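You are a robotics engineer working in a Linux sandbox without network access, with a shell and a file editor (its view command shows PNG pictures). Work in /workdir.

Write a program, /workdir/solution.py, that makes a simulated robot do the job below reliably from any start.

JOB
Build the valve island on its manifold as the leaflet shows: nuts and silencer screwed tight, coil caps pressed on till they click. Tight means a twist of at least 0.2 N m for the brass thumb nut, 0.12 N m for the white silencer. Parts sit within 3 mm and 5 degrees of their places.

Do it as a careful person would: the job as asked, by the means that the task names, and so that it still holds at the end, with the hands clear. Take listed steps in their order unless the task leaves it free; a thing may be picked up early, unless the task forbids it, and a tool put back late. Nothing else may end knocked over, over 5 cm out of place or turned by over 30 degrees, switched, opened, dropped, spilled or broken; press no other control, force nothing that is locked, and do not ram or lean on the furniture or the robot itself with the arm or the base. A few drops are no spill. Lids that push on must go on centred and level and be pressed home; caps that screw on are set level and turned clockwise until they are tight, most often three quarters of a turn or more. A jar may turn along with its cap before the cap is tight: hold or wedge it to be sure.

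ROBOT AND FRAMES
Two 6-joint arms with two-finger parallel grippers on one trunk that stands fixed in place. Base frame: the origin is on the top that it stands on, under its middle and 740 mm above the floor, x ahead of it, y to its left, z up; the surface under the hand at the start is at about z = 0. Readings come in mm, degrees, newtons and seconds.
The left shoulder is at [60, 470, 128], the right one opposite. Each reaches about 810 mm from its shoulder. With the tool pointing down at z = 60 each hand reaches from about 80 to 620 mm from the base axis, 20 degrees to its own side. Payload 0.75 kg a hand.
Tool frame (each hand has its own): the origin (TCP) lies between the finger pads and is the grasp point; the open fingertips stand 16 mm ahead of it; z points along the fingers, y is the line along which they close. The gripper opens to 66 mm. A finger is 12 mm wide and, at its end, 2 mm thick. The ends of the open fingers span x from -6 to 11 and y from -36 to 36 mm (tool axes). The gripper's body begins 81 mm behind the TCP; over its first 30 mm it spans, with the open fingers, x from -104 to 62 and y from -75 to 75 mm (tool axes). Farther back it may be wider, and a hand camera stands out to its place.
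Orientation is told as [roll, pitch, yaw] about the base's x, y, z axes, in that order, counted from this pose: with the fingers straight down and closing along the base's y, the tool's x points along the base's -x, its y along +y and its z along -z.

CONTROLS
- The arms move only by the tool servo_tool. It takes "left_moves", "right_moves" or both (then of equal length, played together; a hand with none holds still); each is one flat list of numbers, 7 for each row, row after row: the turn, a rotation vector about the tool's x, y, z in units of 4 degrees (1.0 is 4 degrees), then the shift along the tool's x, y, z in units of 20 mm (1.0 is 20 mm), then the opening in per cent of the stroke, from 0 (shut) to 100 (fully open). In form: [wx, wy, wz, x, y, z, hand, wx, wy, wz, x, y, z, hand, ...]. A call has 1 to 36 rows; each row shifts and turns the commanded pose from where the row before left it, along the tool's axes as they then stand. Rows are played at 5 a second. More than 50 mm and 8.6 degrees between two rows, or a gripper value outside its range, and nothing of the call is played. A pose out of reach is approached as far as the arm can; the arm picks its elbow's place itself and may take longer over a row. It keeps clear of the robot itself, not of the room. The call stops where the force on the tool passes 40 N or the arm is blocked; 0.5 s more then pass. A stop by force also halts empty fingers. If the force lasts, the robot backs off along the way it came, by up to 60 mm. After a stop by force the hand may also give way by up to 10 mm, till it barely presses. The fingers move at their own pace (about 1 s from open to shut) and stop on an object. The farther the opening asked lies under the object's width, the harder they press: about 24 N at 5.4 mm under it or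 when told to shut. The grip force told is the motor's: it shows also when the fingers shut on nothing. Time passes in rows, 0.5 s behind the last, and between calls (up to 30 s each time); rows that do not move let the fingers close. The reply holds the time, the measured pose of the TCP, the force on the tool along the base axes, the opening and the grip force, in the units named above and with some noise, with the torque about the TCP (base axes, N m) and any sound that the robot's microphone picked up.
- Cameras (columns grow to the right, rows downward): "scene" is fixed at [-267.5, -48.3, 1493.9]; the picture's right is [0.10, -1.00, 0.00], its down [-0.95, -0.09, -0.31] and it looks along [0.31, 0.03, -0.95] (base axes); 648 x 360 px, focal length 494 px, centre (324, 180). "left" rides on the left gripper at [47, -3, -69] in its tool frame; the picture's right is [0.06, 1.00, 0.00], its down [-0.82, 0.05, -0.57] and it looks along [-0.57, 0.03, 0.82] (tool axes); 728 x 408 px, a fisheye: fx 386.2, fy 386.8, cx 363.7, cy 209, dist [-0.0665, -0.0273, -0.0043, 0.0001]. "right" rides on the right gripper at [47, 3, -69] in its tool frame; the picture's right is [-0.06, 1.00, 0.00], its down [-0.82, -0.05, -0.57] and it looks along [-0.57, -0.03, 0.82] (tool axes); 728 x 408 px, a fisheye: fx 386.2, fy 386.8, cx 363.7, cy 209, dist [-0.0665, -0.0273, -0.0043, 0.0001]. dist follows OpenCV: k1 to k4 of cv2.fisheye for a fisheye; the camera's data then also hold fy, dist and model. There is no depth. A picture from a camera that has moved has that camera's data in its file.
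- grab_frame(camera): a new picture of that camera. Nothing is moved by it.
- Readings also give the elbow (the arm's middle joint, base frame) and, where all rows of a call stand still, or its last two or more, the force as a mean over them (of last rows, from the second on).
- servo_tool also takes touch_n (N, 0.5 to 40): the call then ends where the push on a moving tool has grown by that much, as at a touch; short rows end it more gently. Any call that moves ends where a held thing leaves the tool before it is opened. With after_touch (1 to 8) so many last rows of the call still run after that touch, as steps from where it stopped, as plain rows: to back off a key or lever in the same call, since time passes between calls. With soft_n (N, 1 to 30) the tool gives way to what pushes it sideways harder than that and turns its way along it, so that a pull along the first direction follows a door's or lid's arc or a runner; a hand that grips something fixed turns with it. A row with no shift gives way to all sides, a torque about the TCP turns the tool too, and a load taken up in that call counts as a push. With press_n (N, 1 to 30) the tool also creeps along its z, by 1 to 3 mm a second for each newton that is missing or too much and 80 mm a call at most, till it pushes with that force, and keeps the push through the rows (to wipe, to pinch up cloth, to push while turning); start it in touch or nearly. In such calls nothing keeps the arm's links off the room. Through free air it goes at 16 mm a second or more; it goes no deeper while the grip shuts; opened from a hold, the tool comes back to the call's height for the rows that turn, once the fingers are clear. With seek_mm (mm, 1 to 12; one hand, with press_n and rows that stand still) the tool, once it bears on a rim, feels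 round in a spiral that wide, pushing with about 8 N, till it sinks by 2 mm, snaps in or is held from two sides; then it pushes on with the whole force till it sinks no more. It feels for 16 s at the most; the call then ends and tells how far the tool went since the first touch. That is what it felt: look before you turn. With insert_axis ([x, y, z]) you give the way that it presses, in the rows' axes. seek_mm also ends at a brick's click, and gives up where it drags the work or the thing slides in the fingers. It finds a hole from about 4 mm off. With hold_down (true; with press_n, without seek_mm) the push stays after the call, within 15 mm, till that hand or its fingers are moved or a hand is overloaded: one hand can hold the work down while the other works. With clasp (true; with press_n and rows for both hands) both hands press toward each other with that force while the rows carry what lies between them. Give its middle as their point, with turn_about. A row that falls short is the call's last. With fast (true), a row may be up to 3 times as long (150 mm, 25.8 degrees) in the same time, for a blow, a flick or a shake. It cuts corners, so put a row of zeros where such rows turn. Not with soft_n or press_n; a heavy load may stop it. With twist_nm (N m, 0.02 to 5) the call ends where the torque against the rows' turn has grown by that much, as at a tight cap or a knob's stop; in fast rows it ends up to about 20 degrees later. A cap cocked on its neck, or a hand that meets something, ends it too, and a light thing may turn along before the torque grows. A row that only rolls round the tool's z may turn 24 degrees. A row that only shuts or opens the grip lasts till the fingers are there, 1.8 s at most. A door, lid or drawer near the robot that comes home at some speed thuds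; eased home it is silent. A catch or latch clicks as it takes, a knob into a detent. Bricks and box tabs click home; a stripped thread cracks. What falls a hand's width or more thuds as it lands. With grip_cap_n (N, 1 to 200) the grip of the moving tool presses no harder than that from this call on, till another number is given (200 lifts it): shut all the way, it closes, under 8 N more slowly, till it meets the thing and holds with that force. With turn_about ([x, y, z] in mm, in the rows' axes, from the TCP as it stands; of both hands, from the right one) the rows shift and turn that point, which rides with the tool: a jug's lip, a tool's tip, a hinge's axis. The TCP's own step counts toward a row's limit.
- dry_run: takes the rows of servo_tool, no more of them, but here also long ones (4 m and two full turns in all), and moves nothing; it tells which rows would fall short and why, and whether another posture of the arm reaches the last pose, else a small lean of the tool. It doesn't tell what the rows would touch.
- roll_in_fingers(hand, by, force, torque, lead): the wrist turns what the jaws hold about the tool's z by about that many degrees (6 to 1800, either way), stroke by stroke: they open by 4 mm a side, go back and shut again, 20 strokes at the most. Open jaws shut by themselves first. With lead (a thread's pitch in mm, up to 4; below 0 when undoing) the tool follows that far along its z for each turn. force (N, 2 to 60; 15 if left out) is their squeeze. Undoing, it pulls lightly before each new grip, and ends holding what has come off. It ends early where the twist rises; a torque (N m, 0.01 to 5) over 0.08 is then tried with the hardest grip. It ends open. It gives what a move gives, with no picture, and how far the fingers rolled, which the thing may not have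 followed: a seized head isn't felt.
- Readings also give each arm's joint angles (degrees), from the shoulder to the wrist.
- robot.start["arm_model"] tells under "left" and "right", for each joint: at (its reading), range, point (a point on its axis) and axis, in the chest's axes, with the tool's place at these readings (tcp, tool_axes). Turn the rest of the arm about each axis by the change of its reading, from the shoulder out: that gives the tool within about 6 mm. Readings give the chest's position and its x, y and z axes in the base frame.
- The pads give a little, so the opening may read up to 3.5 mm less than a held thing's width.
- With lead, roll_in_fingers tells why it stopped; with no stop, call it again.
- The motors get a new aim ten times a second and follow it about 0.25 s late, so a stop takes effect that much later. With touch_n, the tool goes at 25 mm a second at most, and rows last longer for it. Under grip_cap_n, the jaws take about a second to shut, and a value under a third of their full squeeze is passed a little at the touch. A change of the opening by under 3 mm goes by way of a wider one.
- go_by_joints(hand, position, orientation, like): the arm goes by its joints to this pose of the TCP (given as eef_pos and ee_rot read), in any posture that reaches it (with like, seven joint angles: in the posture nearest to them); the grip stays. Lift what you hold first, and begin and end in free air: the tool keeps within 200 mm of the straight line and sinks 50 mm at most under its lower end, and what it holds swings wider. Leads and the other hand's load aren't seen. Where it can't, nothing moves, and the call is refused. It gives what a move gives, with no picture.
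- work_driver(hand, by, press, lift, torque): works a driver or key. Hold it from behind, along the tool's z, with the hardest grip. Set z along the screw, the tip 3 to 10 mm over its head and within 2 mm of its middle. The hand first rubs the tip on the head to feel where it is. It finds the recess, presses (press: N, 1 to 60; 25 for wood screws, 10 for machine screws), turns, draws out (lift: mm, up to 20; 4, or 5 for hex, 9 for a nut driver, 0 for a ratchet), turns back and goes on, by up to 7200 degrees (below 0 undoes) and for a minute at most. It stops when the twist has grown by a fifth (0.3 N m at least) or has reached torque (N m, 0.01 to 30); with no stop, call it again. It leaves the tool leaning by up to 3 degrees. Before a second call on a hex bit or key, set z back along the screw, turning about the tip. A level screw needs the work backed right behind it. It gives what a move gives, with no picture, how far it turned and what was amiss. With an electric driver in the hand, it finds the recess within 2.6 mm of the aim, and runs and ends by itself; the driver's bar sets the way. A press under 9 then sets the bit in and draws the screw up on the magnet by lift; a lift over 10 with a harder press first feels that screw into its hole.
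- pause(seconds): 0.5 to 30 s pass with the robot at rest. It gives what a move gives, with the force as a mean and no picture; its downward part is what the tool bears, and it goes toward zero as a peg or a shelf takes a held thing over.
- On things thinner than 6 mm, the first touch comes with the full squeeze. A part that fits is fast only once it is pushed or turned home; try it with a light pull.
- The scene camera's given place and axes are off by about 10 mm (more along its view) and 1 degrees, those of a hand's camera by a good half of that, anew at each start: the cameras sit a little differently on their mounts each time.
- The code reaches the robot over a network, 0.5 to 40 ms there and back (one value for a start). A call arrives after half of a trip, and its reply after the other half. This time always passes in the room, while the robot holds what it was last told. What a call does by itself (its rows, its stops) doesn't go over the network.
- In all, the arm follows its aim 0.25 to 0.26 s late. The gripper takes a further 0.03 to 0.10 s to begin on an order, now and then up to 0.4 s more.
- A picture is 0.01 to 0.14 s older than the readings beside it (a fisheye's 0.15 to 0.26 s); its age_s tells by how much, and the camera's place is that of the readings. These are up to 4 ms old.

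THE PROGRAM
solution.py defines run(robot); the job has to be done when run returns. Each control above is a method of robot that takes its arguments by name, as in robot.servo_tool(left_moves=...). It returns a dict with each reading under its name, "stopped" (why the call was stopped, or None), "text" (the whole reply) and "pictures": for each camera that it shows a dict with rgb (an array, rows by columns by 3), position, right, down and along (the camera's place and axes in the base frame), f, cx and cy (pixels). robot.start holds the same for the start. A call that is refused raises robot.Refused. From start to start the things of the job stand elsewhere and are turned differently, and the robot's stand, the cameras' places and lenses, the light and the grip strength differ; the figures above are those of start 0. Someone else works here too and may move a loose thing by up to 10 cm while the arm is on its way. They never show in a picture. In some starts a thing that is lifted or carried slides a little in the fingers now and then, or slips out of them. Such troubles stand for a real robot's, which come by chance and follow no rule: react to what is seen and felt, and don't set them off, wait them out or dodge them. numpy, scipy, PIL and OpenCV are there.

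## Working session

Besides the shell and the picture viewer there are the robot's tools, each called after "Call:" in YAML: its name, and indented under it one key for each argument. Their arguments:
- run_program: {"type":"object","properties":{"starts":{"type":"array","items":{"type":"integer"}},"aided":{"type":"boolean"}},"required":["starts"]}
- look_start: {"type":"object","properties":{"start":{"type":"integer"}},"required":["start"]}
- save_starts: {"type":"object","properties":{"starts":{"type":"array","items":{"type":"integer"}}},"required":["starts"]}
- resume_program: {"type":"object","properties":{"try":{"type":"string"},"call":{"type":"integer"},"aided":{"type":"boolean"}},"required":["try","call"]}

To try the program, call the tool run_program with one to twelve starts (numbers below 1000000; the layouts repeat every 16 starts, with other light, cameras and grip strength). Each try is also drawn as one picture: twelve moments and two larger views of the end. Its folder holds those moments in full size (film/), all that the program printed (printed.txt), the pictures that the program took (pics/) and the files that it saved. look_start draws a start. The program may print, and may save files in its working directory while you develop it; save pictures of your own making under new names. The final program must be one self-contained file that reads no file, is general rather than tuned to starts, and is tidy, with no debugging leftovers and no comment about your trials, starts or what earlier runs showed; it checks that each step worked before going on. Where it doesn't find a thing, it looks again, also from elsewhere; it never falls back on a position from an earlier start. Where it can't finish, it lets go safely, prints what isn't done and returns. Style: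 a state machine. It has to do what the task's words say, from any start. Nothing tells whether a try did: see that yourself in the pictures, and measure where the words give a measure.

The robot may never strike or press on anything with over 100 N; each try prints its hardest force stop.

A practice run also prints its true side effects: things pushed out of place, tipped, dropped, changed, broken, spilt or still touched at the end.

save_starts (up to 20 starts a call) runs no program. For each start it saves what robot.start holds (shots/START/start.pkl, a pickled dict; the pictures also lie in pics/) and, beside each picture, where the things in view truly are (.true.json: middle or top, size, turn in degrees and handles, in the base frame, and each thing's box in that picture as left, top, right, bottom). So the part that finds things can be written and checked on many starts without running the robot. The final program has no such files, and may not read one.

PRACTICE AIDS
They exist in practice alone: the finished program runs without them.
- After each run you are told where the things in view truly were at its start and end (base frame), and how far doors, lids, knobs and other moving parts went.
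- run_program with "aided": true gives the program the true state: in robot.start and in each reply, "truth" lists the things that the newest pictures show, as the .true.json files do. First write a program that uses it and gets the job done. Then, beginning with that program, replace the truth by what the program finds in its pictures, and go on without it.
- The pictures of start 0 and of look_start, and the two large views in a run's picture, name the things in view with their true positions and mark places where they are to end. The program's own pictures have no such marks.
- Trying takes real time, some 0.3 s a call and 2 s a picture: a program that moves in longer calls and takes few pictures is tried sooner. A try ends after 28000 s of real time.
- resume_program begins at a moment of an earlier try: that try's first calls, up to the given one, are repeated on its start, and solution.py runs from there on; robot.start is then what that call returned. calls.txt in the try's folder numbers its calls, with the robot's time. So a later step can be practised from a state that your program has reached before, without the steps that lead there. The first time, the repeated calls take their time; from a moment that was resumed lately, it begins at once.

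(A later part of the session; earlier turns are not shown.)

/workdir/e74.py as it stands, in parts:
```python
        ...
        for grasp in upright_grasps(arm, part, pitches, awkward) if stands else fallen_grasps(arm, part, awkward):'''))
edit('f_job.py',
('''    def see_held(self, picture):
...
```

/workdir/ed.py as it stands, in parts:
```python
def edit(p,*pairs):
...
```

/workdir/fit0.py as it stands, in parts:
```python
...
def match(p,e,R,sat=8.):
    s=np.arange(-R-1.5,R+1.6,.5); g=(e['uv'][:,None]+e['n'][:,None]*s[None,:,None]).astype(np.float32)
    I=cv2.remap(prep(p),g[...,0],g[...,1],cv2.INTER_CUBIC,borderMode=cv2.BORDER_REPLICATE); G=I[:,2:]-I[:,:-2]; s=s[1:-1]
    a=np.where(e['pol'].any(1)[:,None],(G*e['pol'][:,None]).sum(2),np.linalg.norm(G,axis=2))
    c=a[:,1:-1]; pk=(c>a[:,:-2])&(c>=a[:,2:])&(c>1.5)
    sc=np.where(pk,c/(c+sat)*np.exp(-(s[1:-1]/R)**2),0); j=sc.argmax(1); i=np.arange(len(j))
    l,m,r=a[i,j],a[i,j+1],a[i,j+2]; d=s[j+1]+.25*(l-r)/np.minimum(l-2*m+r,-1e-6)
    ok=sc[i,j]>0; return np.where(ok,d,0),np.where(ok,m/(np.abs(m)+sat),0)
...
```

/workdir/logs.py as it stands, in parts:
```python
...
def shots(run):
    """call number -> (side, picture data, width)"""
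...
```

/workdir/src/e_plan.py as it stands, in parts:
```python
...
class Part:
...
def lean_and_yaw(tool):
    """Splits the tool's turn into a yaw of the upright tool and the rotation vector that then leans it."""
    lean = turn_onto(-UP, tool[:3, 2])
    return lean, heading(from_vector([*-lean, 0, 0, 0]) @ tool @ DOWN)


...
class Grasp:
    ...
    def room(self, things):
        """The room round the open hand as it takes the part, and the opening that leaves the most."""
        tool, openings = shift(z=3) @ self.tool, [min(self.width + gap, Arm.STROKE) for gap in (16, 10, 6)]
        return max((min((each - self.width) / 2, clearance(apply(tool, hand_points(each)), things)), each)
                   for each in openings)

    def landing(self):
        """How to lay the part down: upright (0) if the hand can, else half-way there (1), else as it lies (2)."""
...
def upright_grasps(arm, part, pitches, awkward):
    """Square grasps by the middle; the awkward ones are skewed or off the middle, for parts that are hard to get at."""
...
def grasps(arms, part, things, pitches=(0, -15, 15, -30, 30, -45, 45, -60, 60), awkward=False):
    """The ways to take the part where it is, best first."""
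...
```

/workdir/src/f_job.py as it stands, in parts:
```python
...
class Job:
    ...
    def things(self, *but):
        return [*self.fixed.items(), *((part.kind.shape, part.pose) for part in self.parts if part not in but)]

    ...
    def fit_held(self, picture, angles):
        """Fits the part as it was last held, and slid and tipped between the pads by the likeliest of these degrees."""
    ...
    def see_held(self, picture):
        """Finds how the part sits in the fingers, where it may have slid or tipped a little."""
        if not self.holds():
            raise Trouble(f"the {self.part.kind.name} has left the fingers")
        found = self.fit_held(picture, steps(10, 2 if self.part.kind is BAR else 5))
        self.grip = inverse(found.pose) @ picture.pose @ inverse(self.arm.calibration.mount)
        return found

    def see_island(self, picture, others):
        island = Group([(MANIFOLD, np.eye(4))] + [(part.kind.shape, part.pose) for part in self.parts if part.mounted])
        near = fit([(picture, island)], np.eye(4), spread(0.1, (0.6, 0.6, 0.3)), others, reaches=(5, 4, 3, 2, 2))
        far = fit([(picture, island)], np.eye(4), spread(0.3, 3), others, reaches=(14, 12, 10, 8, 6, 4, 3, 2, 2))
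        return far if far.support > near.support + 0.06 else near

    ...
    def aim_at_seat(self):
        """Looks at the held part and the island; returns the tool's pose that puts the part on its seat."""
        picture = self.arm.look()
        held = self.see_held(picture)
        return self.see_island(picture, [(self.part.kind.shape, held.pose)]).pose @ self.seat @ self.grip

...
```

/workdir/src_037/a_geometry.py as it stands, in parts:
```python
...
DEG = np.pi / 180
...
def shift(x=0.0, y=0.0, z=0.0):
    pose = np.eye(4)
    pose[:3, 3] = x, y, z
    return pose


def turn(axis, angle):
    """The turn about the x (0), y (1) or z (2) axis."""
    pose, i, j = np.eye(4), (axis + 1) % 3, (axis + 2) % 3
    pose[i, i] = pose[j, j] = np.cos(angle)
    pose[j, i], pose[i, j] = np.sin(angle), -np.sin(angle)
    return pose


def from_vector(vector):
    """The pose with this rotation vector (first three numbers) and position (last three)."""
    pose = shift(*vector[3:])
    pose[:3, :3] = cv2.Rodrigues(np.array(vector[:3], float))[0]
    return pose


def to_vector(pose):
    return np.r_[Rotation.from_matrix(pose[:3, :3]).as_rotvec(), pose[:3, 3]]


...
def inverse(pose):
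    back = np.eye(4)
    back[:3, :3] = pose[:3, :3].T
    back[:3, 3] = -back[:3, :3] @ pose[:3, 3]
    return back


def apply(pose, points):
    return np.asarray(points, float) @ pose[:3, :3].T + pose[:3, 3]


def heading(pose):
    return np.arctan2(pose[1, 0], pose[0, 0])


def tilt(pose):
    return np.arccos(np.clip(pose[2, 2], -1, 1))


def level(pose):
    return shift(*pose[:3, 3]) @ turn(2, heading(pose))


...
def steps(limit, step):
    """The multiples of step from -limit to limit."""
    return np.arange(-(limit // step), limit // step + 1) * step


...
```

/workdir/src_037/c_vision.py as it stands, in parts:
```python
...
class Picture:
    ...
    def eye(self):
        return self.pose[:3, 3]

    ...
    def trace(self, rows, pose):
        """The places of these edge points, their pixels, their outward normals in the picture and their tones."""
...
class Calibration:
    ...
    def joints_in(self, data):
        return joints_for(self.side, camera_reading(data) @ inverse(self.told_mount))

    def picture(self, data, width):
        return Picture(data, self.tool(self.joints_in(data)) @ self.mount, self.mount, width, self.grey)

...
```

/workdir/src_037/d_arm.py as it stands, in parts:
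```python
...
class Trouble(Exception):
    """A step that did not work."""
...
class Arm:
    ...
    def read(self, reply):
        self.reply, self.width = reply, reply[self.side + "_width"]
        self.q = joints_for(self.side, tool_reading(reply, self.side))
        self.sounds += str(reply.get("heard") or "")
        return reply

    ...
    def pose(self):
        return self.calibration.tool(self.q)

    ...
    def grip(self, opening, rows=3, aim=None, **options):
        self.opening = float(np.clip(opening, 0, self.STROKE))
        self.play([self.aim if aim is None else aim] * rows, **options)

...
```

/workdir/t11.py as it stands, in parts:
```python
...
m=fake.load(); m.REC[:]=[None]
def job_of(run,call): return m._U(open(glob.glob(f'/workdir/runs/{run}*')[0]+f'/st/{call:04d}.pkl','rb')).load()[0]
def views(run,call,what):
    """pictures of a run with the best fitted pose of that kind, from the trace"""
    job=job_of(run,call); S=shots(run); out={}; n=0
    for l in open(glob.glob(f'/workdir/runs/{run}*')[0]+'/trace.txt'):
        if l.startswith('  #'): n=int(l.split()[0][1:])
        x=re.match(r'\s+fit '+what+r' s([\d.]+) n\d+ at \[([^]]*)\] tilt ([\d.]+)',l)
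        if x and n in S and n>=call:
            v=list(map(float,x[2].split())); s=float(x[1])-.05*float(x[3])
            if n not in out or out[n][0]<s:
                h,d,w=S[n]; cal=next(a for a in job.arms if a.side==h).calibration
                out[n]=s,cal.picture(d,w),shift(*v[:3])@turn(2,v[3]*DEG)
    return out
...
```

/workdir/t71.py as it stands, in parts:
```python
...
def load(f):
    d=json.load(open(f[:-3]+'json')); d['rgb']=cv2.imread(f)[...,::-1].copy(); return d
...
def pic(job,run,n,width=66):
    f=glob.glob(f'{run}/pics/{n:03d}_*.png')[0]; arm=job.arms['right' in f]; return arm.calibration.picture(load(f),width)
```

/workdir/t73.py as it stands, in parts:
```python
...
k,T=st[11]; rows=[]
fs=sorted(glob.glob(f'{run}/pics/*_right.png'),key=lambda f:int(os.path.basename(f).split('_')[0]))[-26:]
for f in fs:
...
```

```bash
cd /workdir; export OMP_NUM_THREADS=1 OPENBLAS_NUM_THREADS=1; sed -n 80,96p devtail.py | cut -c1-200; cat > t75.py <<'E'
from t11 import *
import sys,os,time
for run in sys.argv[1:]:
    d=glob.glob(f'/workdir/runs/{run}*')[0]; L=open(d+'/trace.txt').read().split('\n'); S=shots(run); pk=sorted(int(f[:4]) for f in os.listdir(d+'/st')); pk=[p for p in pk if p>50]
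    if not pk: continue
    try: job=job_of(run,pk[-1])
    except Exception as e: print(run,'pickle',e); continue
    state=None; n=0
    for i,l in enumerate(L):
        if l.startswith('== '): state=l.split()[1]
        if state=='mount' and l.startswith('  #') and 'grab_' in l:
            n=int(l.split()[0][1:]); F=[re.match(r'\s+fit (.+) s([\d.]+) n\d+ at \[([^]]*)\] tilt ([\d.]+)',x) for x in L[i+1:i+4]]
            if not all(F) or n not in S: continue
            kind=next((k for k in m.KINDS if k.name==F[0][1] or 'valve' in k.name and 'valve' in F[0][1]),None)
            if kind is None: continue
            f=max(F,key=lambda x:float(x[2])+.06*(x is F[0])); v=list(map(float,f[3].split())); pose=m.shift(*v[:3])@m.turn(2,v[3]*m.DEG)
            h,data,w=S[n]; job.arm=next(a for a in job.arms if a.side==h); p=job.arm.calibration.picture(data,w)
            job.part=m.Part(kind,pose); job.grip=m.inverse(pose)@p.pose@m.inverse(job.arm.calibration.mount)
            t=time.time(); a=job.fit_held(p,m.steps(10,5)); job.grip=m.inverse(a.pose)@p.pose@m.inverse(job.arm.calibration.mount)
            if a.support<.66:
                b=job.fit_held(p,m.steps(60,10)); ang=np.linalg.norm(m.to_vector(m.inverse(a.pose)@b.pose)[:3])/m.DEG
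                print(run,n,kind.name.replace(' ','_'),f[2],'%.2f %d | %.2f %d ang %.0f gain %.2f t %.1f'%(a.support,a.points,b.support,b.points,ang,b.support-a.support,time.time()-t),flush=True)
            else: print(run,n,kind.name.replace(' ','_'),f[2],'%.2f'%a.support,flush=True)
E
A=$(ls runs | grep -E '^(02[4-9]|032)_' | awk 'NR%2'); B=$(ls runs | grep -E '^(02[4-9]|032)_' | awk 'NR%2==0'); (python3 t75.py $A > v/t75a.txt 2>&1 &) ; timeout 500 python3 t75.py $B > v/t75b.txt 2>&1; sleep 20; cat v/t75[ab].txt | wc -l; cat v/t75[ab].txt | grep -c gain; cat v/t75[ab].txt | grep gain | sort -k13 -n -r | head -25; grep -h -i "error\|pickle" v/t75[ab].txt | head
```

```text
    QUIET[0] += 1; t = _tm.process_time()
    try: r = _fp(*a, **k)
    finally: QUIET[0] -= 1
    LOG('  found', a[1].name, *[xyh(p.pose).round() for p in r], f'{_tm.process_time() - t:.1f}s'); return r
_settle = Arm.land
def _st(s, goal, *a, **k):
    r = _settle(s, goal, *a, **k); LOG('    landed', goal[:3, 3], dv(inverse(goal) @ s.pose), 'sag', s.sag / DEG); return r
Arm.land = _st
def wrap(job_class):
    def make(name, f):
        def state(job):
            flush(); _os.makedirs('st', exist_ok=True); r = REC[0]
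            with open(f'st/{r.n:04d}.pkl', 'wb') as h: _P(h).dump((job, name))
            k = job.steps[0] if job.steps else None
            LOG(f"== {name} @{r.n} real {_tm.time() - r.t0:.0f} cpu {_tm.process_time():.0f}", k[0].name + str(k[1][:2, 3]) if k else '', 'part', xyh(job.part.pose) if job.part else '')
            if OPT.get('stop') and eval(OPT['stop']): raise SystemExit
            try: return f(job)
20
0
FileNotFoundError: [Errno 2] No such file or directory: '/workdir/runs/024_start13/log.pks'
FileNotFoundError: [Errno 2] No such file or directory: '/workdir/runs/024_start15/log.pks'
```

```bash
cd /workdir; export OMP_NUM_THREADS=1 OPENBLAS_NUM_THREADS=1; ls runs/*/log.pks | cut -d/ -f2 | tr '\n' ' '; echo; ls runs/024_start13 runs/027_start112; head -5 runs/027_start112/calls.txt | cut -c1-200;  ls runs/027_start112/pics | head -12; grep -m6 grab_ runs/027_start112/trace.txt
```

```text
009_start1 010_start1 011_start1 012_start1 013_start1 014_start1 014_start2 014_start5 014_start6 015_start1 016_start2 017_start1 017_start2 017_start5 017_start6 021_start20 021_start25 021_start38 021_start4 022_start24 022_start26 023_start24 023_start26 023_start39 025_start27 025_start30 026_start35 029_start144 029_start146 029_start151 029_start155 029_start156 029_start157 032_start161 032_start162 032_start163 032_start165 032_start168 032_start170 033_start170 034_start170 035_start170 036_start170 
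runs/024_start13:
calls.txt
dbg
film.png
printed.txt
solution.py
st
trace.txt

runs/027_start112:
calls.txt
dbg
film.png
printed.txt
solution.py
st
trace.txt
1 0.8 s go_by_joints
2 1.9 s servo_tool
3 4.8 s servo_tool
4 6.0 s servo_tool
5 7.2 s servo_tool
  #14 grab_ l    [1.7]
  #16 grab_ l    [1.4]
  #19 grab_ l    [1.6]
  #22 grab_ l    [1.6]
  #25 grab_ l    [1.4]
  #28 grab_ l    [1.8]ls: cannot access 'runs/027_start112/pics': No such file or directory
```

```bash
cd /workdir; export OMP_NUM_THREADS=1 OPENBLAS_NUM_THREADS=1; R=$(for r in runs/01[7]* runs/02* runs/032*; do [ -f $r/log.pks ] && [ -d $r/pics ] && basename $r; done); A=$(echo "$R" | awk 'NR%2'); B=$(echo "$R" | awk 'NR%2==0'); (timeout 400 python3 t75.py $A > v/t75a.txt 2>&1 &) ; timeout 400 python3 t75.py $B > v/t75b.txt 2>&1; sleep 15; cat v/t75[ab].txt | wc -l; cat v/t75[ab].txt | grep -c gain; cat v/t75[ab].txt | grep gain | sort -k13 -n -r | head -25; grep -h -i "error\|pickle" v/t75[ab].txt | head; df -h . | tail -1
```

```text
28
0
AttributeError: 'NoneType' object has no attribute 't'
AttributeError: 'NoneType' object has no attribute 't'
/dev/vda        252G   18G   64G  22% /
```

```bash
cd /workdir; cat v/t75a.txt | cut -c1-200; sed -n 1,79p devtail.py | cut -c1-220
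```

```text
Traceback (most recent call last):
  File "/workdir/t75.py", line 19, in <module>
    t=time.time(); a=job.fit_held(p,m.steps(10,5)); job.grip=m.inverse(a.pose)@p.pose@m.inverse(job.arm.calibration.mount)
                     ~~~~~~~~~~~~^^^^^^^^^^^^^^^^^
  File "/tmp/sol.py", line 1826, in fit_held
    fits = [fit(views, start, spread(0.6, 1.5)) for start in (pose, starts[0][1], starts[1][1])]
            ~~~^^^^^^^^^^^^^^^^^^^^^^^^^^^^^^^^
  File "/tmp/sol.py", line 2193, in fit
    LOG(f"    fit {nameof(sh)} s{f.support:.2f} n{f.points} at {xyh(f.pose)} tilt {tilt(f.pose) / DEG:.1f} d {dv(inverse(pose) @ f.pose)}")
    ~~~^^^^^^^^^^^^^^^^^^^^^^^^^^^^^^^^^^^^^^^^^^^^^^^^^^^^^^^^^^^^^^^^^^^^^^^^^^^^^^^^^^^^^^^^^^^^^^^^^^^^^^^^^^^^^^^^^^^^^^^^^^^^^^^^^^^^
  File "/tmp/sol.py", line 2161, in LOG
    if REC: REC[0].t.write(' '.join(map(str, a)) + '\n')
            ^^^^^^^^
AttributeError: 'NoneType' object has no attribute 't'


# ================= DEV =================
import pickle as _pk, os as _os, json as _js, time as _tm, sys as _sys, traceback as _tb
np.set_printoptions(precision=2, suppress=True, linewidth=200)
class Rec:
    def __init__(s, robot, n=0):
        s.r, s.n, s.start, s.Refused = robot, n, robot.start, robot.Refused
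        s.f = open('log.pks', 'wb'); s.t = open('trace.txt', 'w', buffering=1); s.t0 = _tm.time(); s.dump('start', {}, robot.start)
    def dump(s, name, kw, r):
        r = dict(r); r['pictures'] = {k: {a: b for a, b in v.items() if a != 'rgb'} for k, v in (r.get('pictures') or {}).items()}
        _pk.dump((s.n, name, kw, r, ARMS()), s.f); s.f.flush()
    def __getattr__(s, name):
        if name.startswith('__'): raise AttributeError(name)
        def call(**kw):
            t = _tm.time()
            try: r = getattr(s.r, name)(**kw)
            except s.Refused as e:
                s.n += 1; s.dump(name, kw, {'refused': str(e)}); LOG('REFUSED', name, e); raise
            s.n += 1; s.dump(name, kw, r)
            h = kw.get('hand') or kw.get('camera') or ('left' if 'left_moves' in kw else 'right')
            o = {k: (len(v) // 7 if k.endswith('moves') else v) for k, v in kw.items() if k not in ('hand', 'camera', 'position', 'orientation', 'like', 'insert_axis')}
            a = ARM.get(h); x = ''
            if h + '_eef_pos' in r and a:
                T = a.calibration.tool(joints_for(h, tool_reading(r, h))); x = f"{T[:3, 3].round(1)} e{(T - a.meant)[:3, 3].round(1)} w{r[h + '_width']} g{r[h + '_grasp_force']} F{r[h + '_force']} T{-tool_reading(r, h)[:
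            extra = [l for l in r['text'].split('\n') if l and not l.startswith(('t:', 'left_', 'right_', 'chest', 'truth', 'left joints', 'right joints'))] if name != 'grab_frame' else ''
            s.t.write(f"  #{s.n} {name[:5]} {h[0]} {' '.join(f'{k[-7:]}={v}' for k, v in o.items())} {x} {extra or ''} [{_tm.time() - t:.1f}]\n")
            return r
        return call
ARM, REC = {}, []
def ARMS(): return {h: dict(aim=a.aim.copy(), goal=a.goal.copy(), ways=a.ways.copy(), sag=a.sag.copy(), opening=a.opening) for h, a in ARM.items() if hasattr(a, 'aim_known')}
def LOG(*a):
    if REC: REC[0].t.write(' '.join(map(str, a)) + '\n')
def dv(T):
    v = to_vector(T); v[:3] /= DEG; return v
def xyh(T): return np.r_[T[:3, 3], heading(T) / DEG]
_init = Arm.__init__
def _ai(s, robot, side): _init(s, robot, side); ARM[side] = s
Arm.__init__ = _ai
class _P(_pk.Pickler):
    def persistent_id(s, o):
        if isinstance(o, Rec): return 'robot'
        if isinstance(o, (Shape, Kind)):
            for k, v in globals().items():
                if v is o: return k
                if isinstance(v, Kind) and v.shape is o: return k + '.shape'
        if isinstance(o, np.ndarray) and o.shape[:2] == (408, 728): return 'None'
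        if isinstance(o, type) and globals().get(o.__name__) is o and o.__module__ == __name__: return o.__name__
class _U(_pk.Unpickler):
    def persistent_load(s, k): return REC[0] if k == 'robot' else eval(k)
def draw(p, things=(), s=1.5, others=(), gamma=.75, text=None):
    im = cv2.resize((255 * (p.rgb / 255.) ** gamma).astype(np.uint8), None, fx=s, fy=s, interpolation=cv2.INTER_CUBIC)
    for sh, T, oth in things:
        _, uv, n, t = p.edges(sh, T, oth)
        if not len(uv): continue
        d, w = p.nearest_edges(uv, n, t, 2)
        for u, g in zip(uv, (abs(d) < 1) & (w > 0)): cv2.circle(im, tuple(np.round(((u + .5) * s - .5) * 16).astype(int).tolist()), 10, (0, 255, 0) if g else (255, 0, 0), -1, cv2.LINE_AA, 4)
    if text: cv2.putText(im, text, (5, 18), 0, .55, (255, 255, 0), 1, cv2.LINE_AA)
    return im
def nameof(sh): return next((k.name for k in KINDS if k.shape is sh), 'manifold' if sh is MANIFOLD else 'group' if isinstance(sh, Group) else 'shape')
_fit = fit; FITS = {}; QUIET = [0]
def fit(views, pose, doubt, others=(), *a, **k):
    f = _fit(views, pose, doubt, others, *a, **k); p, sh = views[0]
    if not QUIET[0] and REC:
        LOG(f"    fit {nameof(sh)} s{f.support:.2f} n{f.points} at {xyh(f.pose)} tilt {tilt(f.pose) / DEG:.1f} d {dv(inverse(pose) @ f.pose)}")
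        if FITS.get('p') is not p: FITS.update(p=p, l={}, n=REC[0].n)
        key = nameof(sh), round(f.pose[0, 3] / 15), round(f.pose[1, 3] / 15)
        if key not in FITS['l'] or FITS['l'][key][0] < f.support: FITS['l'][key] = f.support, (sh, f.pose, others)
        FITS['dirty'] = True
    return f
def flush():
    if FITS.get('dirty'):
        _os.makedirs('dbg', exist_ok=True); FITS['dirty'] = False
        cv2.imwrite(f"dbg/{FITS['n']:04d}.jpg", draw(FITS['p'], [v[1] for v in FITS['l'].values()], text=f"#{FITS['n']} " + ' '.join(f'{k[0]} {v[0]:.2f}' for k, v in FITS['l'].items()))[..., ::-1])
_look = Arm.look
def _lk(s): flush(); return _look(s)
Arm.look = _lk
_fp = find_parts
def find_parts(*a, **k):
```

```bash
cd /workdir; export OMP_NUM_THREADS=1 OPENBLAS_NUM_THREADS=1; sed -i 's/^import sys,os,time/import sys,os,time; m.QUIET[0]=1/' t75.py; R=$(for r in runs/01[7]* runs/02* runs/032*; do [ -f $r/log.pks ] && [ -d $r/pics ] && basename $r; done); A=$(echo "$R" | awk 'NR%2'); B=$(echo "$R" | awk 'NR%2==0'); (timeout 400 python3 t75.py $A > v/t75a.txt 2>&1 &) ; timeout 400 python3 t75.py $B > v/t75b.txt 2>&1; sleep 15; cat v/t75[ab].txt | wc -l; cat v/t75[ab].txt | grep -c gain; cat v/t75[ab].txt | grep gain | sort -k13 -n -r | head -25; grep -h -i "error\|pickle" v/t75[ab].txt | head
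```

```text
49
10
029_start144 308 brass_nut 0.61 0.60 121 | 0.72 77 ang 20 gain 0.12 t 0.1
032_start168 232 brass_nut 0.85 0.37 111 | 0.45 109 ang 0 gain 0.07 t 0.1
032_start165 267 brass_nut 0.85 0.42 112 | 0.48 111 ang 0 gain 0.06 t 0.1
032_start161 360 silencer 0.71 0.65 121 | 0.71 119 ang 0 gain 0.06 t 0.1
032_start168 146 brass_nut 0.85 0.35 117 | 0.40 114 ang 0 gain 0.05 t 0.1
032_start170 644 silencer 0.52 0.60 137 | 0.62 139 ang 0 gain 0.02 t 0.1
029_start151 312 brass_nut 0.67 0.65 105 | 0.67 105 ang 0 gain 0.02 t 0.1
032_start170 647 silencer 0.52 0.60 140 | 0.61 141 ang 0 gain 0.01 t 0.1
032_start165 174 brass_nut 0.84 0.57 101 | 0.56 100 ang 0 gain -0.00 t 0.1
032_start165 172 brass_nut 0.82 0.57 101 | 0.57 100 ang 0 gain 0.00 t 0.1
```

```bash
cd /workdir; export OMP_NUM_THREADS=1 OPENBLAS_NUM_THREADS=1; grep -n -A6 "def evidence" src/c_vision.py; head -c 600 runs/037_start192/pics/563_right.json; echo; cat > t76.py <<'E'
from t71 import *
import sys
for run in sys.argv[1:]:
    job=job_of(run); steps=job.steps; num=lambda f:int(os.path.basename(f).split('_')[0]); done=set()
    for f in sorted(glob.glob(f'{run}/pics/*_left.png')+glob.glob(f'{run}/pics/*_right.png'),key=num):
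        arm=job.arm=job.arms['right' in f]; c=arm.calibration; d=json.load(open(f[:-3]+'json'))
        if num(f)<100: continue
        tool=c.tool(c.joints_in(d)); tips=m.apply(tool,m.TIPS); best=None
        for i,(k,T) in enumerate(steps):
            if np.hypot(*(tips-T[:3,3])[:2])<(22 if k.length>50 else 12) and abs(tips[2]-(T[2,3]+k.entry+15+k.hold))<9:
                p=c.picture(load(f),k.width); job.part=m.Part(k,T)
                # nominal: the part upright under the fingertips
                for along in k.places[:3] if k is not m.BAR else (0,):
                  for way in (1,-1) if along else (1,):
                    R=m.level(tool@m.DOWN) if not k.ends else T
                    xy=tips[:2]-way*along*R[:2,0]; P=m.shift(*xy,tips[2]-k.hold)@m.turn(2,m.heading(R))
                    job.grip=m.inverse(P)@tool; a=job.fit_held(p,m.steps(10,5))
                    if best is None or a.evidence>best[0].evidence: best=a,k,p,i
        if best:
            a,k,p,i=best; job.part=m.Part(k,a.pose); job.grip=m.inverse(a.pose)@tool
            b=job.fit_held(p,m.steps(60,10)); ang=np.linalg.norm(m.to_vector(m.inverse(a.pose)@b.pose)[:3])/m.DEG
            print(run[5:],num(f),i,k.name.replace(' ','_'),'%.2f %d | %.2f %d ang %.0f gain %.2f'%(a.support,a.points,b.support,b.points,ang,b.support-a.support),flush=True)
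E
R=$(ls -d runs/037* runs/03[01]*); A=$(echo "$R" | awk 'NR%2' | tac); B=$(echo "$R" | awk 'NR%2==0' | tac); (timeout 420 python3 t76.py $A > v/t76a.txt 2>&1 &) ; timeout 420 python3 t76.py $B > v/t76b.txt 2>&1; sleep 5; cat v/t76[ab].txt | wc -l; cat v/t76[ab].txt | cut -d' ' -f1 | sort -u | wc -l; cat v/t76[ab].txt | grep gain | sort -k13 -n -r | head -30; grep -h -i "error\|pickle" v/t76[ab].txt | head
```

```text
116:    def evidence(self):
117-        return (self.support - 0.4) * self.points
118-
119-
120-def fit(views, pose, doubt, others=(), reaches=(6, 4, 3, 2, 2)):
121-    """Moves the pose till the shapes' edges lie on those of the pictures; views are (picture, shape) pairs.
122-
{"position": [223.4, -172.9, 188.5], "right": [0.0318, 0.9966, -0.0754], "down": [0.9175, 0.0009, 0.3977], "along": [0.3964, -0.0818, -0.9144], "f": 386.2, "cx": 363.7, "cy": 209.0, "fy": 386.8, "dist": [-0.0665, -0.0273, -0.0043, 0.0001], "model": "fisheye", "age_s": 0.211}
1214
36
030_start169 263 3 seal_plate 0.18 308 | 0.95 297 ang 10 gain 0.76
037_start196 203 2 seal_plate 0.24 319 | 0.97 342 ang 10 gain 0.74
037_start200 147 0 seal_plate 0.23 228 | 0.94 267 ang 10 gain 0.71
031_start190 320 3 seal_plate 0.24 314 | 0.95 342 ang 10 gain 0.71
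031_start189 313 3 seal_plate 0.25 237 | 0.95 274 ang 10 gain 0.70
037_start201 223 3 seal_plate 0.26 263 | 0.95 274 ang 10 gain 0.69
030_start171 176 1 seal_plate 0.25 261 | 0.94 268 ang 10 gain 0.69
030_start169 188 0 seal_plate 0.27 282 | 0.94 342 ang 10 gain 0.67
037_start199 286 3 seal_plate 0.28 282 | 0.94 305 ang 10 gain 0.66
031_start175 306 3 seal_plate 0.32 224 | 0.97 247 ang 10 gain 0.65
031_start183 287 3 seal_plate 0.35 283 | 0.96 298 ang 10 gain 0.62
030_start170 238 2 seal_plate 0.33 314 | 0.96 299 ang 10 gain 0.62
031_start172 211 1 seal_plate 0.33 225 | 0.94 249 ang 10 gain 0.61
031_start175 840 16 coil_cap 0.34 144 | 0.94 154 ang 0 gain 0.60
030_start170 303 3 seal_plate 0.36 283 | 0.96 294 ang 10 gain 0.60
031_start188 189 0 seal_plate 0.35 291 | 0.94 342 ang 10 gain 0.59
031_start183 243 2 seal_plate 0.39 287 | 0.97 341 ang 10 gain 0.58
037_start203 266 3 seal_plate 0.36 289 | 0.93 338 ang 10 gain 0.57
037_start199 390 7 blue_valve 0.33 267 | 0.89 300 ang 10 gain 0.56
030_start170 296 3 seal_plate 0.40 284 | 0.92 276 ang 20 gain 0.53
031_start185 929 18 coil_cap 0.42 143 | 0.91 158 ang 10 gain 0.50
031_start185 240 2 seal_plate 0.28 294 | 0.73 342 ang 10 gain 0.45
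030_start167 188 0 seal_plate 0.34 315 | 0.78 332 ang 10 gain 0.45
037_start203 833 16 coil_cap 0.24 139 | 0.68 161 ang 0 gain 0.44
037_start203 315 5 silver_valve 0.41 329 | 0.84 258 ang 11 gain 0.43
037_start195 969 17 coil_cap 0.34 135 | 0.75 145 ang 10 gain 0.41
031_start189 266 2 seal_plate 0.30 236 | 0.71 278 ang 10 gain 0.41
030_start167 211 1 seal_plate 0.36 313 | 0.75 328 ang 10 gain 0.40
031_start185 214 1 seal_plate 0.30 312 | 0.69 342 ang 10 gain 0.39
031_start180 906 17 coil_cap 0.29 145 | 0.67 156 ang 0 gain 0.39
```

```bash
cd /workdir; cat v/t76[ab].txt | awk '$11>=19 && $13>=0.12' | sort -k13 -n -r | head -40; echo; cat v/t76[ab].txt | awk '$11>=19' | wc -l
```

```text
030_start170 296 3 seal_plate 0.40 284 | 0.92 276 ang 20 gain 0.53
037_start200 963 17 coil_cap 0.21 103 | 0.48 135 ang 20 gain 0.27
037_start197 273 5 silver_valve 0.27 245 | 0.54 313 ang 49 gain 0.27
037_start198 1417 18 coil_cap 0.22 140 | 0.48 155 ang 20 gain 0.26
037_start199 878 17 coil_cap 0.19 102 | 0.43 113 ang 40 gain 0.24
037_start199 363 6 silver_valve 0.36 366 | 0.59 94 ang 50 gain 0.24
031_start185 861 16 coil_cap 0.18 102 | 0.42 97 ang 20 gain 0.24
030_start168 719 17 coil_cap 0.16 120 | 0.40 142 ang 60 gain 0.24
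037_start198 334 6 silver_valve 0.29 261 | 0.51 125 ang 60 gain 0.22
030_start165 755 16 coil_cap 0.32 126 | 0.53 127 ang 20 gain 0.21
037_start201 294 6 silver_valve 0.25 253 | 0.45 115 ang 60 gain 0.20
037_start200 940 16 coil_cap 0.28 94 | 0.47 154 ang 40 gain 0.19
037_start192 273 4 blue_valve 0.27 294 | 0.45 225 ang 30 gain 0.19
031_start178 452 7 blue_valve 0.21 255 | 0.40 386 ang 60 gain 0.19
030_start163 895 18 coil_cap 0.21 99 | 0.39 161 ang 20 gain 0.19
037_start203 855 17 coil_cap 0.30 146 | 0.48 128 ang 20 gain 0.18
037_start201 938 16 coil_cap 0.30 144 | 0.49 145 ang 20 gain 0.18
031_start189 819 11 silencer 0.36 199 | 0.54 209 ang 20 gain 0.18
031_start185 672 11 silencer 0.33 210 | 0.51 214 ang 30 gain 0.18
031_start178 404 6 silver_valve 0.32 359 | 0.51 400 ang 59 gain 0.18
031_start178 333 4 blue_valve 0.32 298 | 0.50 331 ang 20 gain 0.18
030_start160 337 5 silver_valve 0.34 258 | 0.52 400 ang 59 gain 0.18
037_start197 250 4 blue_valve 0.32 264 | 0.49 218 ang 30 gain 0.17
031_start188 1103 18 coil_cap 0.22 99 | 0.39 156 ang 50 gain 0.17
037_start192 294 5 silver_valve 0.32 265 | 0.48 132 ang 60 gain 0.16
031_start185 622 10 brass_nut 0.35 133 | 0.51 129 ang 50 gain 0.16
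030_start169 948 16 coil_cap 0.24 101 | 0.40 96 ang 20 gain 0.16
031_start178 747 16 coil_cap 0.18 128 | 0.32 72 ang 60 gain 0.15
037_start202 203 2 seal_plate 0.11 259 | 0.25 282 ang 31 gain 0.14
031_start191 850 16 coil_cap 0.24 94 | 0.38 116 ang 20 gain 0.14
030_start162 966 17 coil_cap 0.15 97 | 0.29 128 ang 60 gain 0.14
031_start180 323 1 seal_plate 0.08 238 | 0.20 239 ang 60 gain 0.13
030_start166 880 18 coil_cap 0.24 81 | 0.37 151 ang 50 gain 0.13
037_start200 489 7 blue_valve 0.37 369 | 0.48 414 ang 50 gain 0.12
037_start196 943 17 coil_cap 0.14 101 | 0.27 113 ang 30 gain 0.12
031_start188 478 5 silver_valve 0.31 370 | 0.43 418 ang 49 gain 0.12
030_start167 1059 17 coil_cap 0.24 99 | 0.36 112 ang 40 gain 0.12

79
```

```bash
cd /workdir; export OMP_NUM_THREADS=1 OPENBLAS_NUM_THREADS=1; grep "037_start192 5[0-9][0-9]" v/t76[ab].txt; cat > t77.py <<'E'
from t71 import *
run='runs/037_start192'; job=job_of(run); arm=job.arm=job.arms[1]; p=pic(job,run,563,25); tool=p.pose@m.inverse(arm.calibration.mount)
print(tool[:3,3],m.lean_and_yaw(tool)); job.part=m.Part(m.NUT,np.eye(4))
for g in m.upright_grasps(arm,job.part,(0,),False):
    if abs(m.heading(g.grip@m.DOWN))<.01:
        job.grip=g.grip; a=job.fit_held(p,m.steps(10,5)); job.grip=m.inverse(a.pose)@tool
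        print(g.grip[:3,2],m.tilt(tool@m.inverse(g.grip))/m.DEG,'a',a.support,a.points,m.tilt(a.pose)/m.DEG,a.pose[:3,3])
        for st in (10,7.5,5):
            b=job.fit_held(p,m.steps(60,st)); print('   ',st,b.support,b.points,m.tilt(b.pose)/m.DEG,b.pose[:3,3])
E
python3 t77.py
```

```text
v/t76a.txt:037_start192 547 9 brass_nut 0.33 118 | 0.35 118 ang 0 gain 0.02
v/t76a.txt:037_start192 563 10 brass_nut 0.61 80 | 0.59 80 ang 0 gain -0.02
[ -18.89 -123.31  115.3 ] (array([-0.01,  0.26,  0.  ]), np.float64(-0.0010682929119281714))
[ 0.26  0.   -0.97] 30.11951469817588 a 0.4324619121916003 128 29.959258470372884 [ -26.46 -124.01   88.77]
    10 0.5886851918954997 81 20.065482307915516 [ -18.14 -124.     87.82]
    7.5 0.5470574274762318 81 15.086822490321708 [ -19.26 -124.02   87.18]
    5 0.5470574274762318 81 15.086822490321708 [ -19.26 -124.02   87.18]
[ 0.  0. -1.] 15.125698863165633 a 0.4530269421899913 105 15.091089432303981 [ -24.54 -123.72   94.86]
    10 0.8196410286522559 112 44.531149196411214 [ -14.17 -123.7    96.52]
    7.5 0.8208819452637015 121 37.59687190450706 [ -14.67 -123.8    92.47]
    5 0.8251128197690605 119 39.67535837478415 [ -14.43 -123.77   93.4 ]
[-0.26  0.   -0.97] 0.6094610061452378 a 0.577360324089234 81 9.932114354047014 [ -21.05 -123.94   88.29]
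    10 0.6022267577923555 81 9.927894029105774 [ -21.06 -123.95   88.32]
    7.5 0.6022267577923555 81 9.927894029105774 [ -21.06 -123.95   88.32]
    5 0.6022267577923555 81 9.927894029105774 [ -21.06 -123.95   88.32]
```

```bash
cd /workdir; export OMP_NUM_THREADS=1 OPENBLAS_NUM_THREADS=1; cat > e75.py <<'E'
from ed import edit
edit('f_job.py',
('''        held = self.see_held(picture)
        return self.see_island(''','''        tipped, held = self.fit_held(picture, steps(60, 7.5)), self.see_held(picture)
        if tilt(tipped.pose) > 20 * DEG and tipped.support > max(0.68, held.support + 0.15):
            raise Trouble(f"the {self.part.kind.name} has tipped in the fingers")
        return self.see_island('''))
E
python3 e75.py; cat > t77.py <<'E'
from t71 import *
run='runs/037_start192'; job=job_of(run); arm=job.arm=job.arms[1]; p=pic(job,run,563,25); tool=p.pose@m.inverse(arm.calibration.mount)
job.part=m.Part(m.NUT,np.eye(4)); rng=np.random.default_rng(0)
for g in m.upright_grasps(arm,job.part,(0,),False):
    if abs(m.heading(g.grip@m.DOWN))<.01 and g.grip[0,2]<-.2:
      for i in range(10):
        job.grip=g.grip@m.from_vector(np.r_[0,rng.normal()*2*m.DEG,0,rng.normal()*1.5,0,rng.normal()*1.5]*(i>0)); a=job.fit_held(p,m.steps(10,5)); b=job.fit_held(p,m.steps(60,7.5))
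        print('%.2f %d | %.2f %d %.0f'%(a.support,a.points,b.support,b.points,m.tilt(b.pose)/m.DEG),b.pose[:3,3])
job.parts=[m.Part(k,s,mounted=True) for k,s in job.steps[:10]]; job.steps=job.steps[10:]
part=m.Part(m.NUT,pickle.load(open('v/nut192.pkl','rb')),dropped=True); t=time.time()
for g in m.grasps(job.arms,part,job.things(),awkward=True)[:6]: print(g.arm.side,g.span,g.width,g.tool[:3,2],g.room(job.things()),round(g.score,1),g.landing()[0])
print(time.time()-t)
E
python3 t77.py; ls runs/037_start192/pics/*.png | head -40 | xargs -n1 basename | tr '\n' ' '; sed -n 505,515p runs/037_start192/calls.txt; sed -n 552,560p runs/037_start192/calls.txt; sed -n 1,209p src/d_arm.py
```

```text
0.58 81 | 0.80 123 38 [ -14.62 -123.8    92.27]
0.59 81 | 0.81 122 38 [ -14.64 -123.8    92.45]
0.51 113 | 0.59 81 18 [ -18.9  -123.98   87.89]
0.47 122 | 0.84 116 42 [ -14.38 -123.72   95.41]
0.47 121 | 0.57 81 18 [ -18.66 -123.97   87.46]
0.49 123 | 0.59 81 13 [ -19.86 -123.97   87.57]
0.62 81 | 0.83 120 38 [ -14.58 -123.78   92.79]
0.61 81 | 0.83 119 40 [ -14.45 -123.75   93.79]
0.56 81 | 0.59 81 24 [ -17.02 -123.98   88.07]
0.50 98 | 0.79 123 36 [ -14.9  -123.91   91.43]
right 25 25 [-0.12  0.21 -0.97] (5.0, 35) 3.6 1
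right 25 25 [-0.12  0.21 -0.97] (5.0, 35) 3.6 1
right 25 25 [-0.25  0.22 -0.94] (5.0, 35) 3.3 1
right 25 25 [-0.25  0.22 -0.94] (5.0, 35) 3.3 1
right 25 25 [-0.25  0.22 -0.94] (5.0, 35) 2.4 1
right 25 25 [-0.25  0.22 -0.94] (5.0, 35) 2.4 1
3.2170114517211914
000_left.png 000_right.png 000_scene.png 017_left.png 019_left.png 023_left.png 026_left.png 030_left.png 034_left.png 037_left.png 041_left.png 048_right.png 051_right.png 054_right.png 058_right.png 061_right.png 065_right.png 068_right.png 072_right.png 078_left.png 082_left.png 086_left.png 089_left.png 093_left.png 097_left.png 103_right.png 106_right.png 110_right.png 113_right.png 117_right.png 120_right.png 128_left.png 139_left.png 147_left.png 151_left.png 162_left.png 170_left.png 175_left.png 186_left.png 195_left.png 505 796.7 s servo_tool
506 798.6 s servo_tool
507 800.7 s servo_tool
508 802.2 s servo_tool
509 803.5 s servo_tool
510 805.3 s servo_tool
511 810.2 s servo_tool
512 810.2 s grab_frame
513 812.5 s servo_tool
514 814.8 s servo_tool
515 815.9 s servo_tool
552 875.1 s servo_tool
553 875.1 s grab_frame
554 876.0 s servo_tool
555 879.0 s servo_tool
556 879.0 s grab_frame
557 910.1 s servo_tool
558 911.6 s servo_tool
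559 912.5 s servo_tool
560 915.0 s servo_tool
from c_vision import *


# ----------------------------------------------------------------------------------------------------- arms

class Trouble(Exception):
    """A step that did not work."""


class Seated(Trouble):
    """The twist has risen while a part was turned."""


class FellShort(Trouble):
    """The robot has kept the arm from a pose."""


class Arm:
    """One arm, moved by world poses. Its joints come to rest short of their aims, which is allowed for here."""

    STROKE = 66.0
    FRICTION = np.array([0.1, 0.8, 0.35, 0.12, 0.15, 0.15]) * DEG
    SAG = np.array([0, 1.05, 0.55, 0, -0.1, 0]) * DEG

    def __init__(self, robot, side):
        self.robot, self.side, self.sounds = robot, side, ""
        mount = inverse(tool_reading(robot.start, side)) @ camera_reading(robot.start["pictures"][side])
        self.calibration = Calibration(side, mount)
        self.read(robot.start)
        self.opening, self.sag = self.STROKE, self.SAG
        self.aim, self.goal, self.ways, self.aim_known = self.q, self.q, np.zeros(6), False

    def read(self, reply):
        self.reply, self.width = reply, reply[self.side + "_width"]
        self.q = joints_for(self.side, tool_reading(reply, self.side))
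        self.sounds += str(reply.get("heard") or "")
        return reply

    @property
    def pose(self):
        return self.calibration.tool(self.q)

    @property
    def meant(self):
        """Where the tool was last sent."""
        return self.calibration.tool(self.goal)

    @property
    def twist(self):
        """The torque that the tool feels against a clockwise turn."""
        return -tool_reading(self.reply, self.side)[:3, 2] @ self.reply[self.side + "_ft_torque"]

    @property
    def push(self):
        """The force with which the tool presses down."""
        return self.reply[self.side + "_force"][2]

    @property
    def bears(self):
        """Whether the tool presses down harder than the joints' friction explains."""
        return self.push > 10

    @property
    def shoulder(self):
        return apply(self.calibration.base, SHOULDERS[self.side])

    def reaches(self, pose):
        q = self.calibration.joints(pose)
        return bool(((q > JOINT_RANGE[0]) & (q < JOINT_RANGE[1])).all())

    def radius(self, places):
        return np.linalg.norm((places - self.shoulder)[..., :2], axis=-1)

    def wrist(self, pose):
        """The way from the shoulder to the wrist with the tool at this pose."""
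        return apply(pose, (0, 0, -HAND)) - self.shoulder

    def headroom(self, pose):
        """How far the tool can be lifted from this pose before the arm is stretched."""
        wrist = self.wrist(pose)
        return np.sqrt(max(601 ** 2 - wrist[:2] @ wrist[:2], 0)) - wrist[2]

    def admits(self, pose, margin):
        """Asks the robot whether the tool may come down on this pose, moved by the margin toward its nearest post."""
        ways = [(post - pose[:3, 3]) * (1, 1, 0) for post in (self.shoulder, self.calibration.base[:3, 3])]
        way = min(ways, key=np.linalg.norm)
        pose = shift(*margin * way / np.linalg.norm(way)) @ pose
        aims = [self.calibration.joints(shift(z=height) @ pose) - self.sag for height in (120, 80, 50, 25, 0)]
        moves = [self.step(*pair) for pair in itertools.pairwise([*np.linspace(self.aim, aims[0], 9), *aims[1:]])]
        text = self.robot.dry_run(**self.rows(moves, self.opening))["text"]
        last_row_falls_short = f" {len(moves)} (" in text
        return not last_row_falls_short or "other arm" in text  # The other arm is parked before this one moves.

    def look(self):
        self.data = self.robot.grab_frame(camera=self.side)["pictures"][self.side]
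        return self.calibration.picture(self.data, self.width)

    def step(self, before, after):
        return to_vector(inverse(forward(self.side, before)) @ forward(self.side, after))

    def rows(self, moves, opening):
        rows = [[*np.round(move / spread(4, 20), 8), 100 * opening / self.STROKE] for move in moves]
        return {self.side + "_moves": np.ravel(rows).tolist()}

    def servo(self, moves, **options):
        return self.read(self.robot.servo_tool(**self.rows(moves, self.opening), **options))

    def play(self, aims, **options):
        """Sends these joint aims as rows of the tool."""
        moves = []
        for aim in aims:
            sizes = np.linalg.norm(self.step(self.aim, aim).reshape(2, 3), axis=1) / (8 * DEG, 45)
            rolls_only = np.array_equal(aim[:5], self.aim[:5])
            count = 1 + int(abs(aim[5] - self.aim[5]) / (23 * DEG) if rolls_only else sizes.max())
            moves += [self.step(*pair) for pair in itertools.pairwise(np.linspace(self.aim, aim, count + 1))]
            self.aim = aim
        for first in range(0, len(moves), 36):
            reply = self.servo(moves[first:first + 36], **options)
            if reply["stopped"]:
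                self.name_aim()
                raise Seated() if "torque grew" in reply["stopped"] else Trouble(reply["stopped"])
            if "out of reach" in reply["text"]:
                self.name_aim()
                raise FellShort(f"the {self.side} arm fell short")

    def state_aim(self):
        """Sends the aim as a whole pose, since many rows add up to an error; tells whether the robot took it."""
        pose = forward(self.side, self.aim) @ DOWN
        try:
            self.read(self.robot.go_by_joints(
                hand=self.side, position=pose[:3, 3].tolist(), like=self.reply[self.side + "_joint angles"],
                orientation=Rotation.from_matrix(pose[:3, :3]).as_euler("xyz", degrees=True).tolist()))
        except self.robot.Refused:
            return False
        return True

    def name_aim(self):
        """Sets the aim anew to where the tool rests; a stop or a search leaves it unknown."""
        self.aim, self.goal, self.ways = self.q - self.sag, self.q, np.zeros(6)
        self.aim_known = self.state_aim()
        if not self.aim_known:
            self.aim = self.q

    def follow(self, poses, learn=0.0):
        """Goes through these poses, a row each. A move that ends in free air can learn how the joints sag."""
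        self.follow_joints([self.calibration.joints(pose) for pose in poses], learn)

    def follow_joints(self, path, learn):
        start, aims = self.goal, [self.aim]
        for q in path:
            moving = np.abs(q - self.goal) > 0.04 * DEG
            self.ways = np.where(moving, np.sign(q - self.goal), self.ways)
            self.goal = np.where(moving, q, self.goal)
            aims.append(np.where(moving, q - self.sag + self.ways * self.FRICTION, aims[-1]))
        self.play(aims[1:] + aims[-1:])
        if learn and np.abs(self.q - self.goal).max() > 4 * DEG:
            self.name_aim()
            raise Trouble(f"the {self.side} arm is not where it was sent")
        lesson = learn * (self.aim_known and not self.bears) * (self.q - self.goal) * (self.goal != start)
        self.sag = np.clip(self.sag + lesson, self.SAG - 1.5 * DEG, self.SAG + 1.5 * DEG)

    def glide(self, goal, step=5.0):
        """Goes straight to a pose nearby, by step a row."""
        self.follow(straight_way(self.meant, goal, step))

    def lift(self, height, step=6.0):
        self.glide(shift(z=np.clip(self.headroom(self.meant), 0, height)) @ self.meant, step)

    def land(self, goal, tolerance, tries=4):
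        """Comes down on the goal till it is that near sideways; every joint arrives the same way each time."""
        swing, drop = np.array([0.45, 0, 0, -1.0, 0, 1.0]) * DEG, np.clip(self.headroom(goal), 6, 13)
        for _ in range(tries):
            path = [self.calibration.joints(shift(z=share * drop) @ goal) - aside * swing
                    for share, aside in ((1, 1), (1, 1), (0.77, 0.6), (0.54, 0.25), (0.35, 0), (0.15, 0), (0, 0))]
            rows = 1 + int(np.linalg.norm(self.meant[:3, 3] - goal[:3, 3] - drop * UP) / 12)
            self.follow_joints([*np.linspace(self.goal, path[0], rows + 1)[1:-1], *path], learn=0.6)
            if apart(self.pose, goal) < tolerance or self.bears:
                return

    def sink(self, goal):
        """Goes down to the goal, and on by what is still missing, unless the tool comes to bear on something."""
        aim = goal
        for _ in range(4):
            if self.push > 7 or self.pose[2, 3] - goal[2, 3] < 1.0:
                return
            self.glide(aim, 4)
            aim = shift(z=-min(self.pose[2, 3] - goal[2, 3], 4)) @ aim

    def relaxed(self):
        """Returns the aim that takes the load off what the tool touches, and makes it the goal."""
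        self.goal, self.ways = self.q, np.zeros(6)
        return self.q - self.sag

    def grip(self, opening, rows=3, aim=None, **options):
        self.opening = float(np.clip(opening, 0, self.STROKE))
        self.play([self.aim if aim is None else aim] * rows, **options)

    def roll_to(self, angle, step=22 * DEG, **options):
        """Turns the last joint alone, by step a row, and rests there."""
        angles = np.linspace(self.aim[5], angle, 2 + int(abs(angle - self.aim[5]) / step))
        self.goal = np.r_[self.goal[:5], angle]
        self.play([np.r_[self.aim[:5], each] for each in (*angles[1:], angle, angle)], **options)

    def seek(self):
        """Presses down lightly and feels round for a hole; tells whether the tool sank."""
        down, height = -tool_reading(self.reply, self.side)[2, :3], self.pose[2, 3]
        self.servo(np.zeros((4, 6)), press_n=12, seek_mm=4, insert_axis=down.tolist())
        self.name_aim()
        return self.pose[2, 3] < height - 2
```

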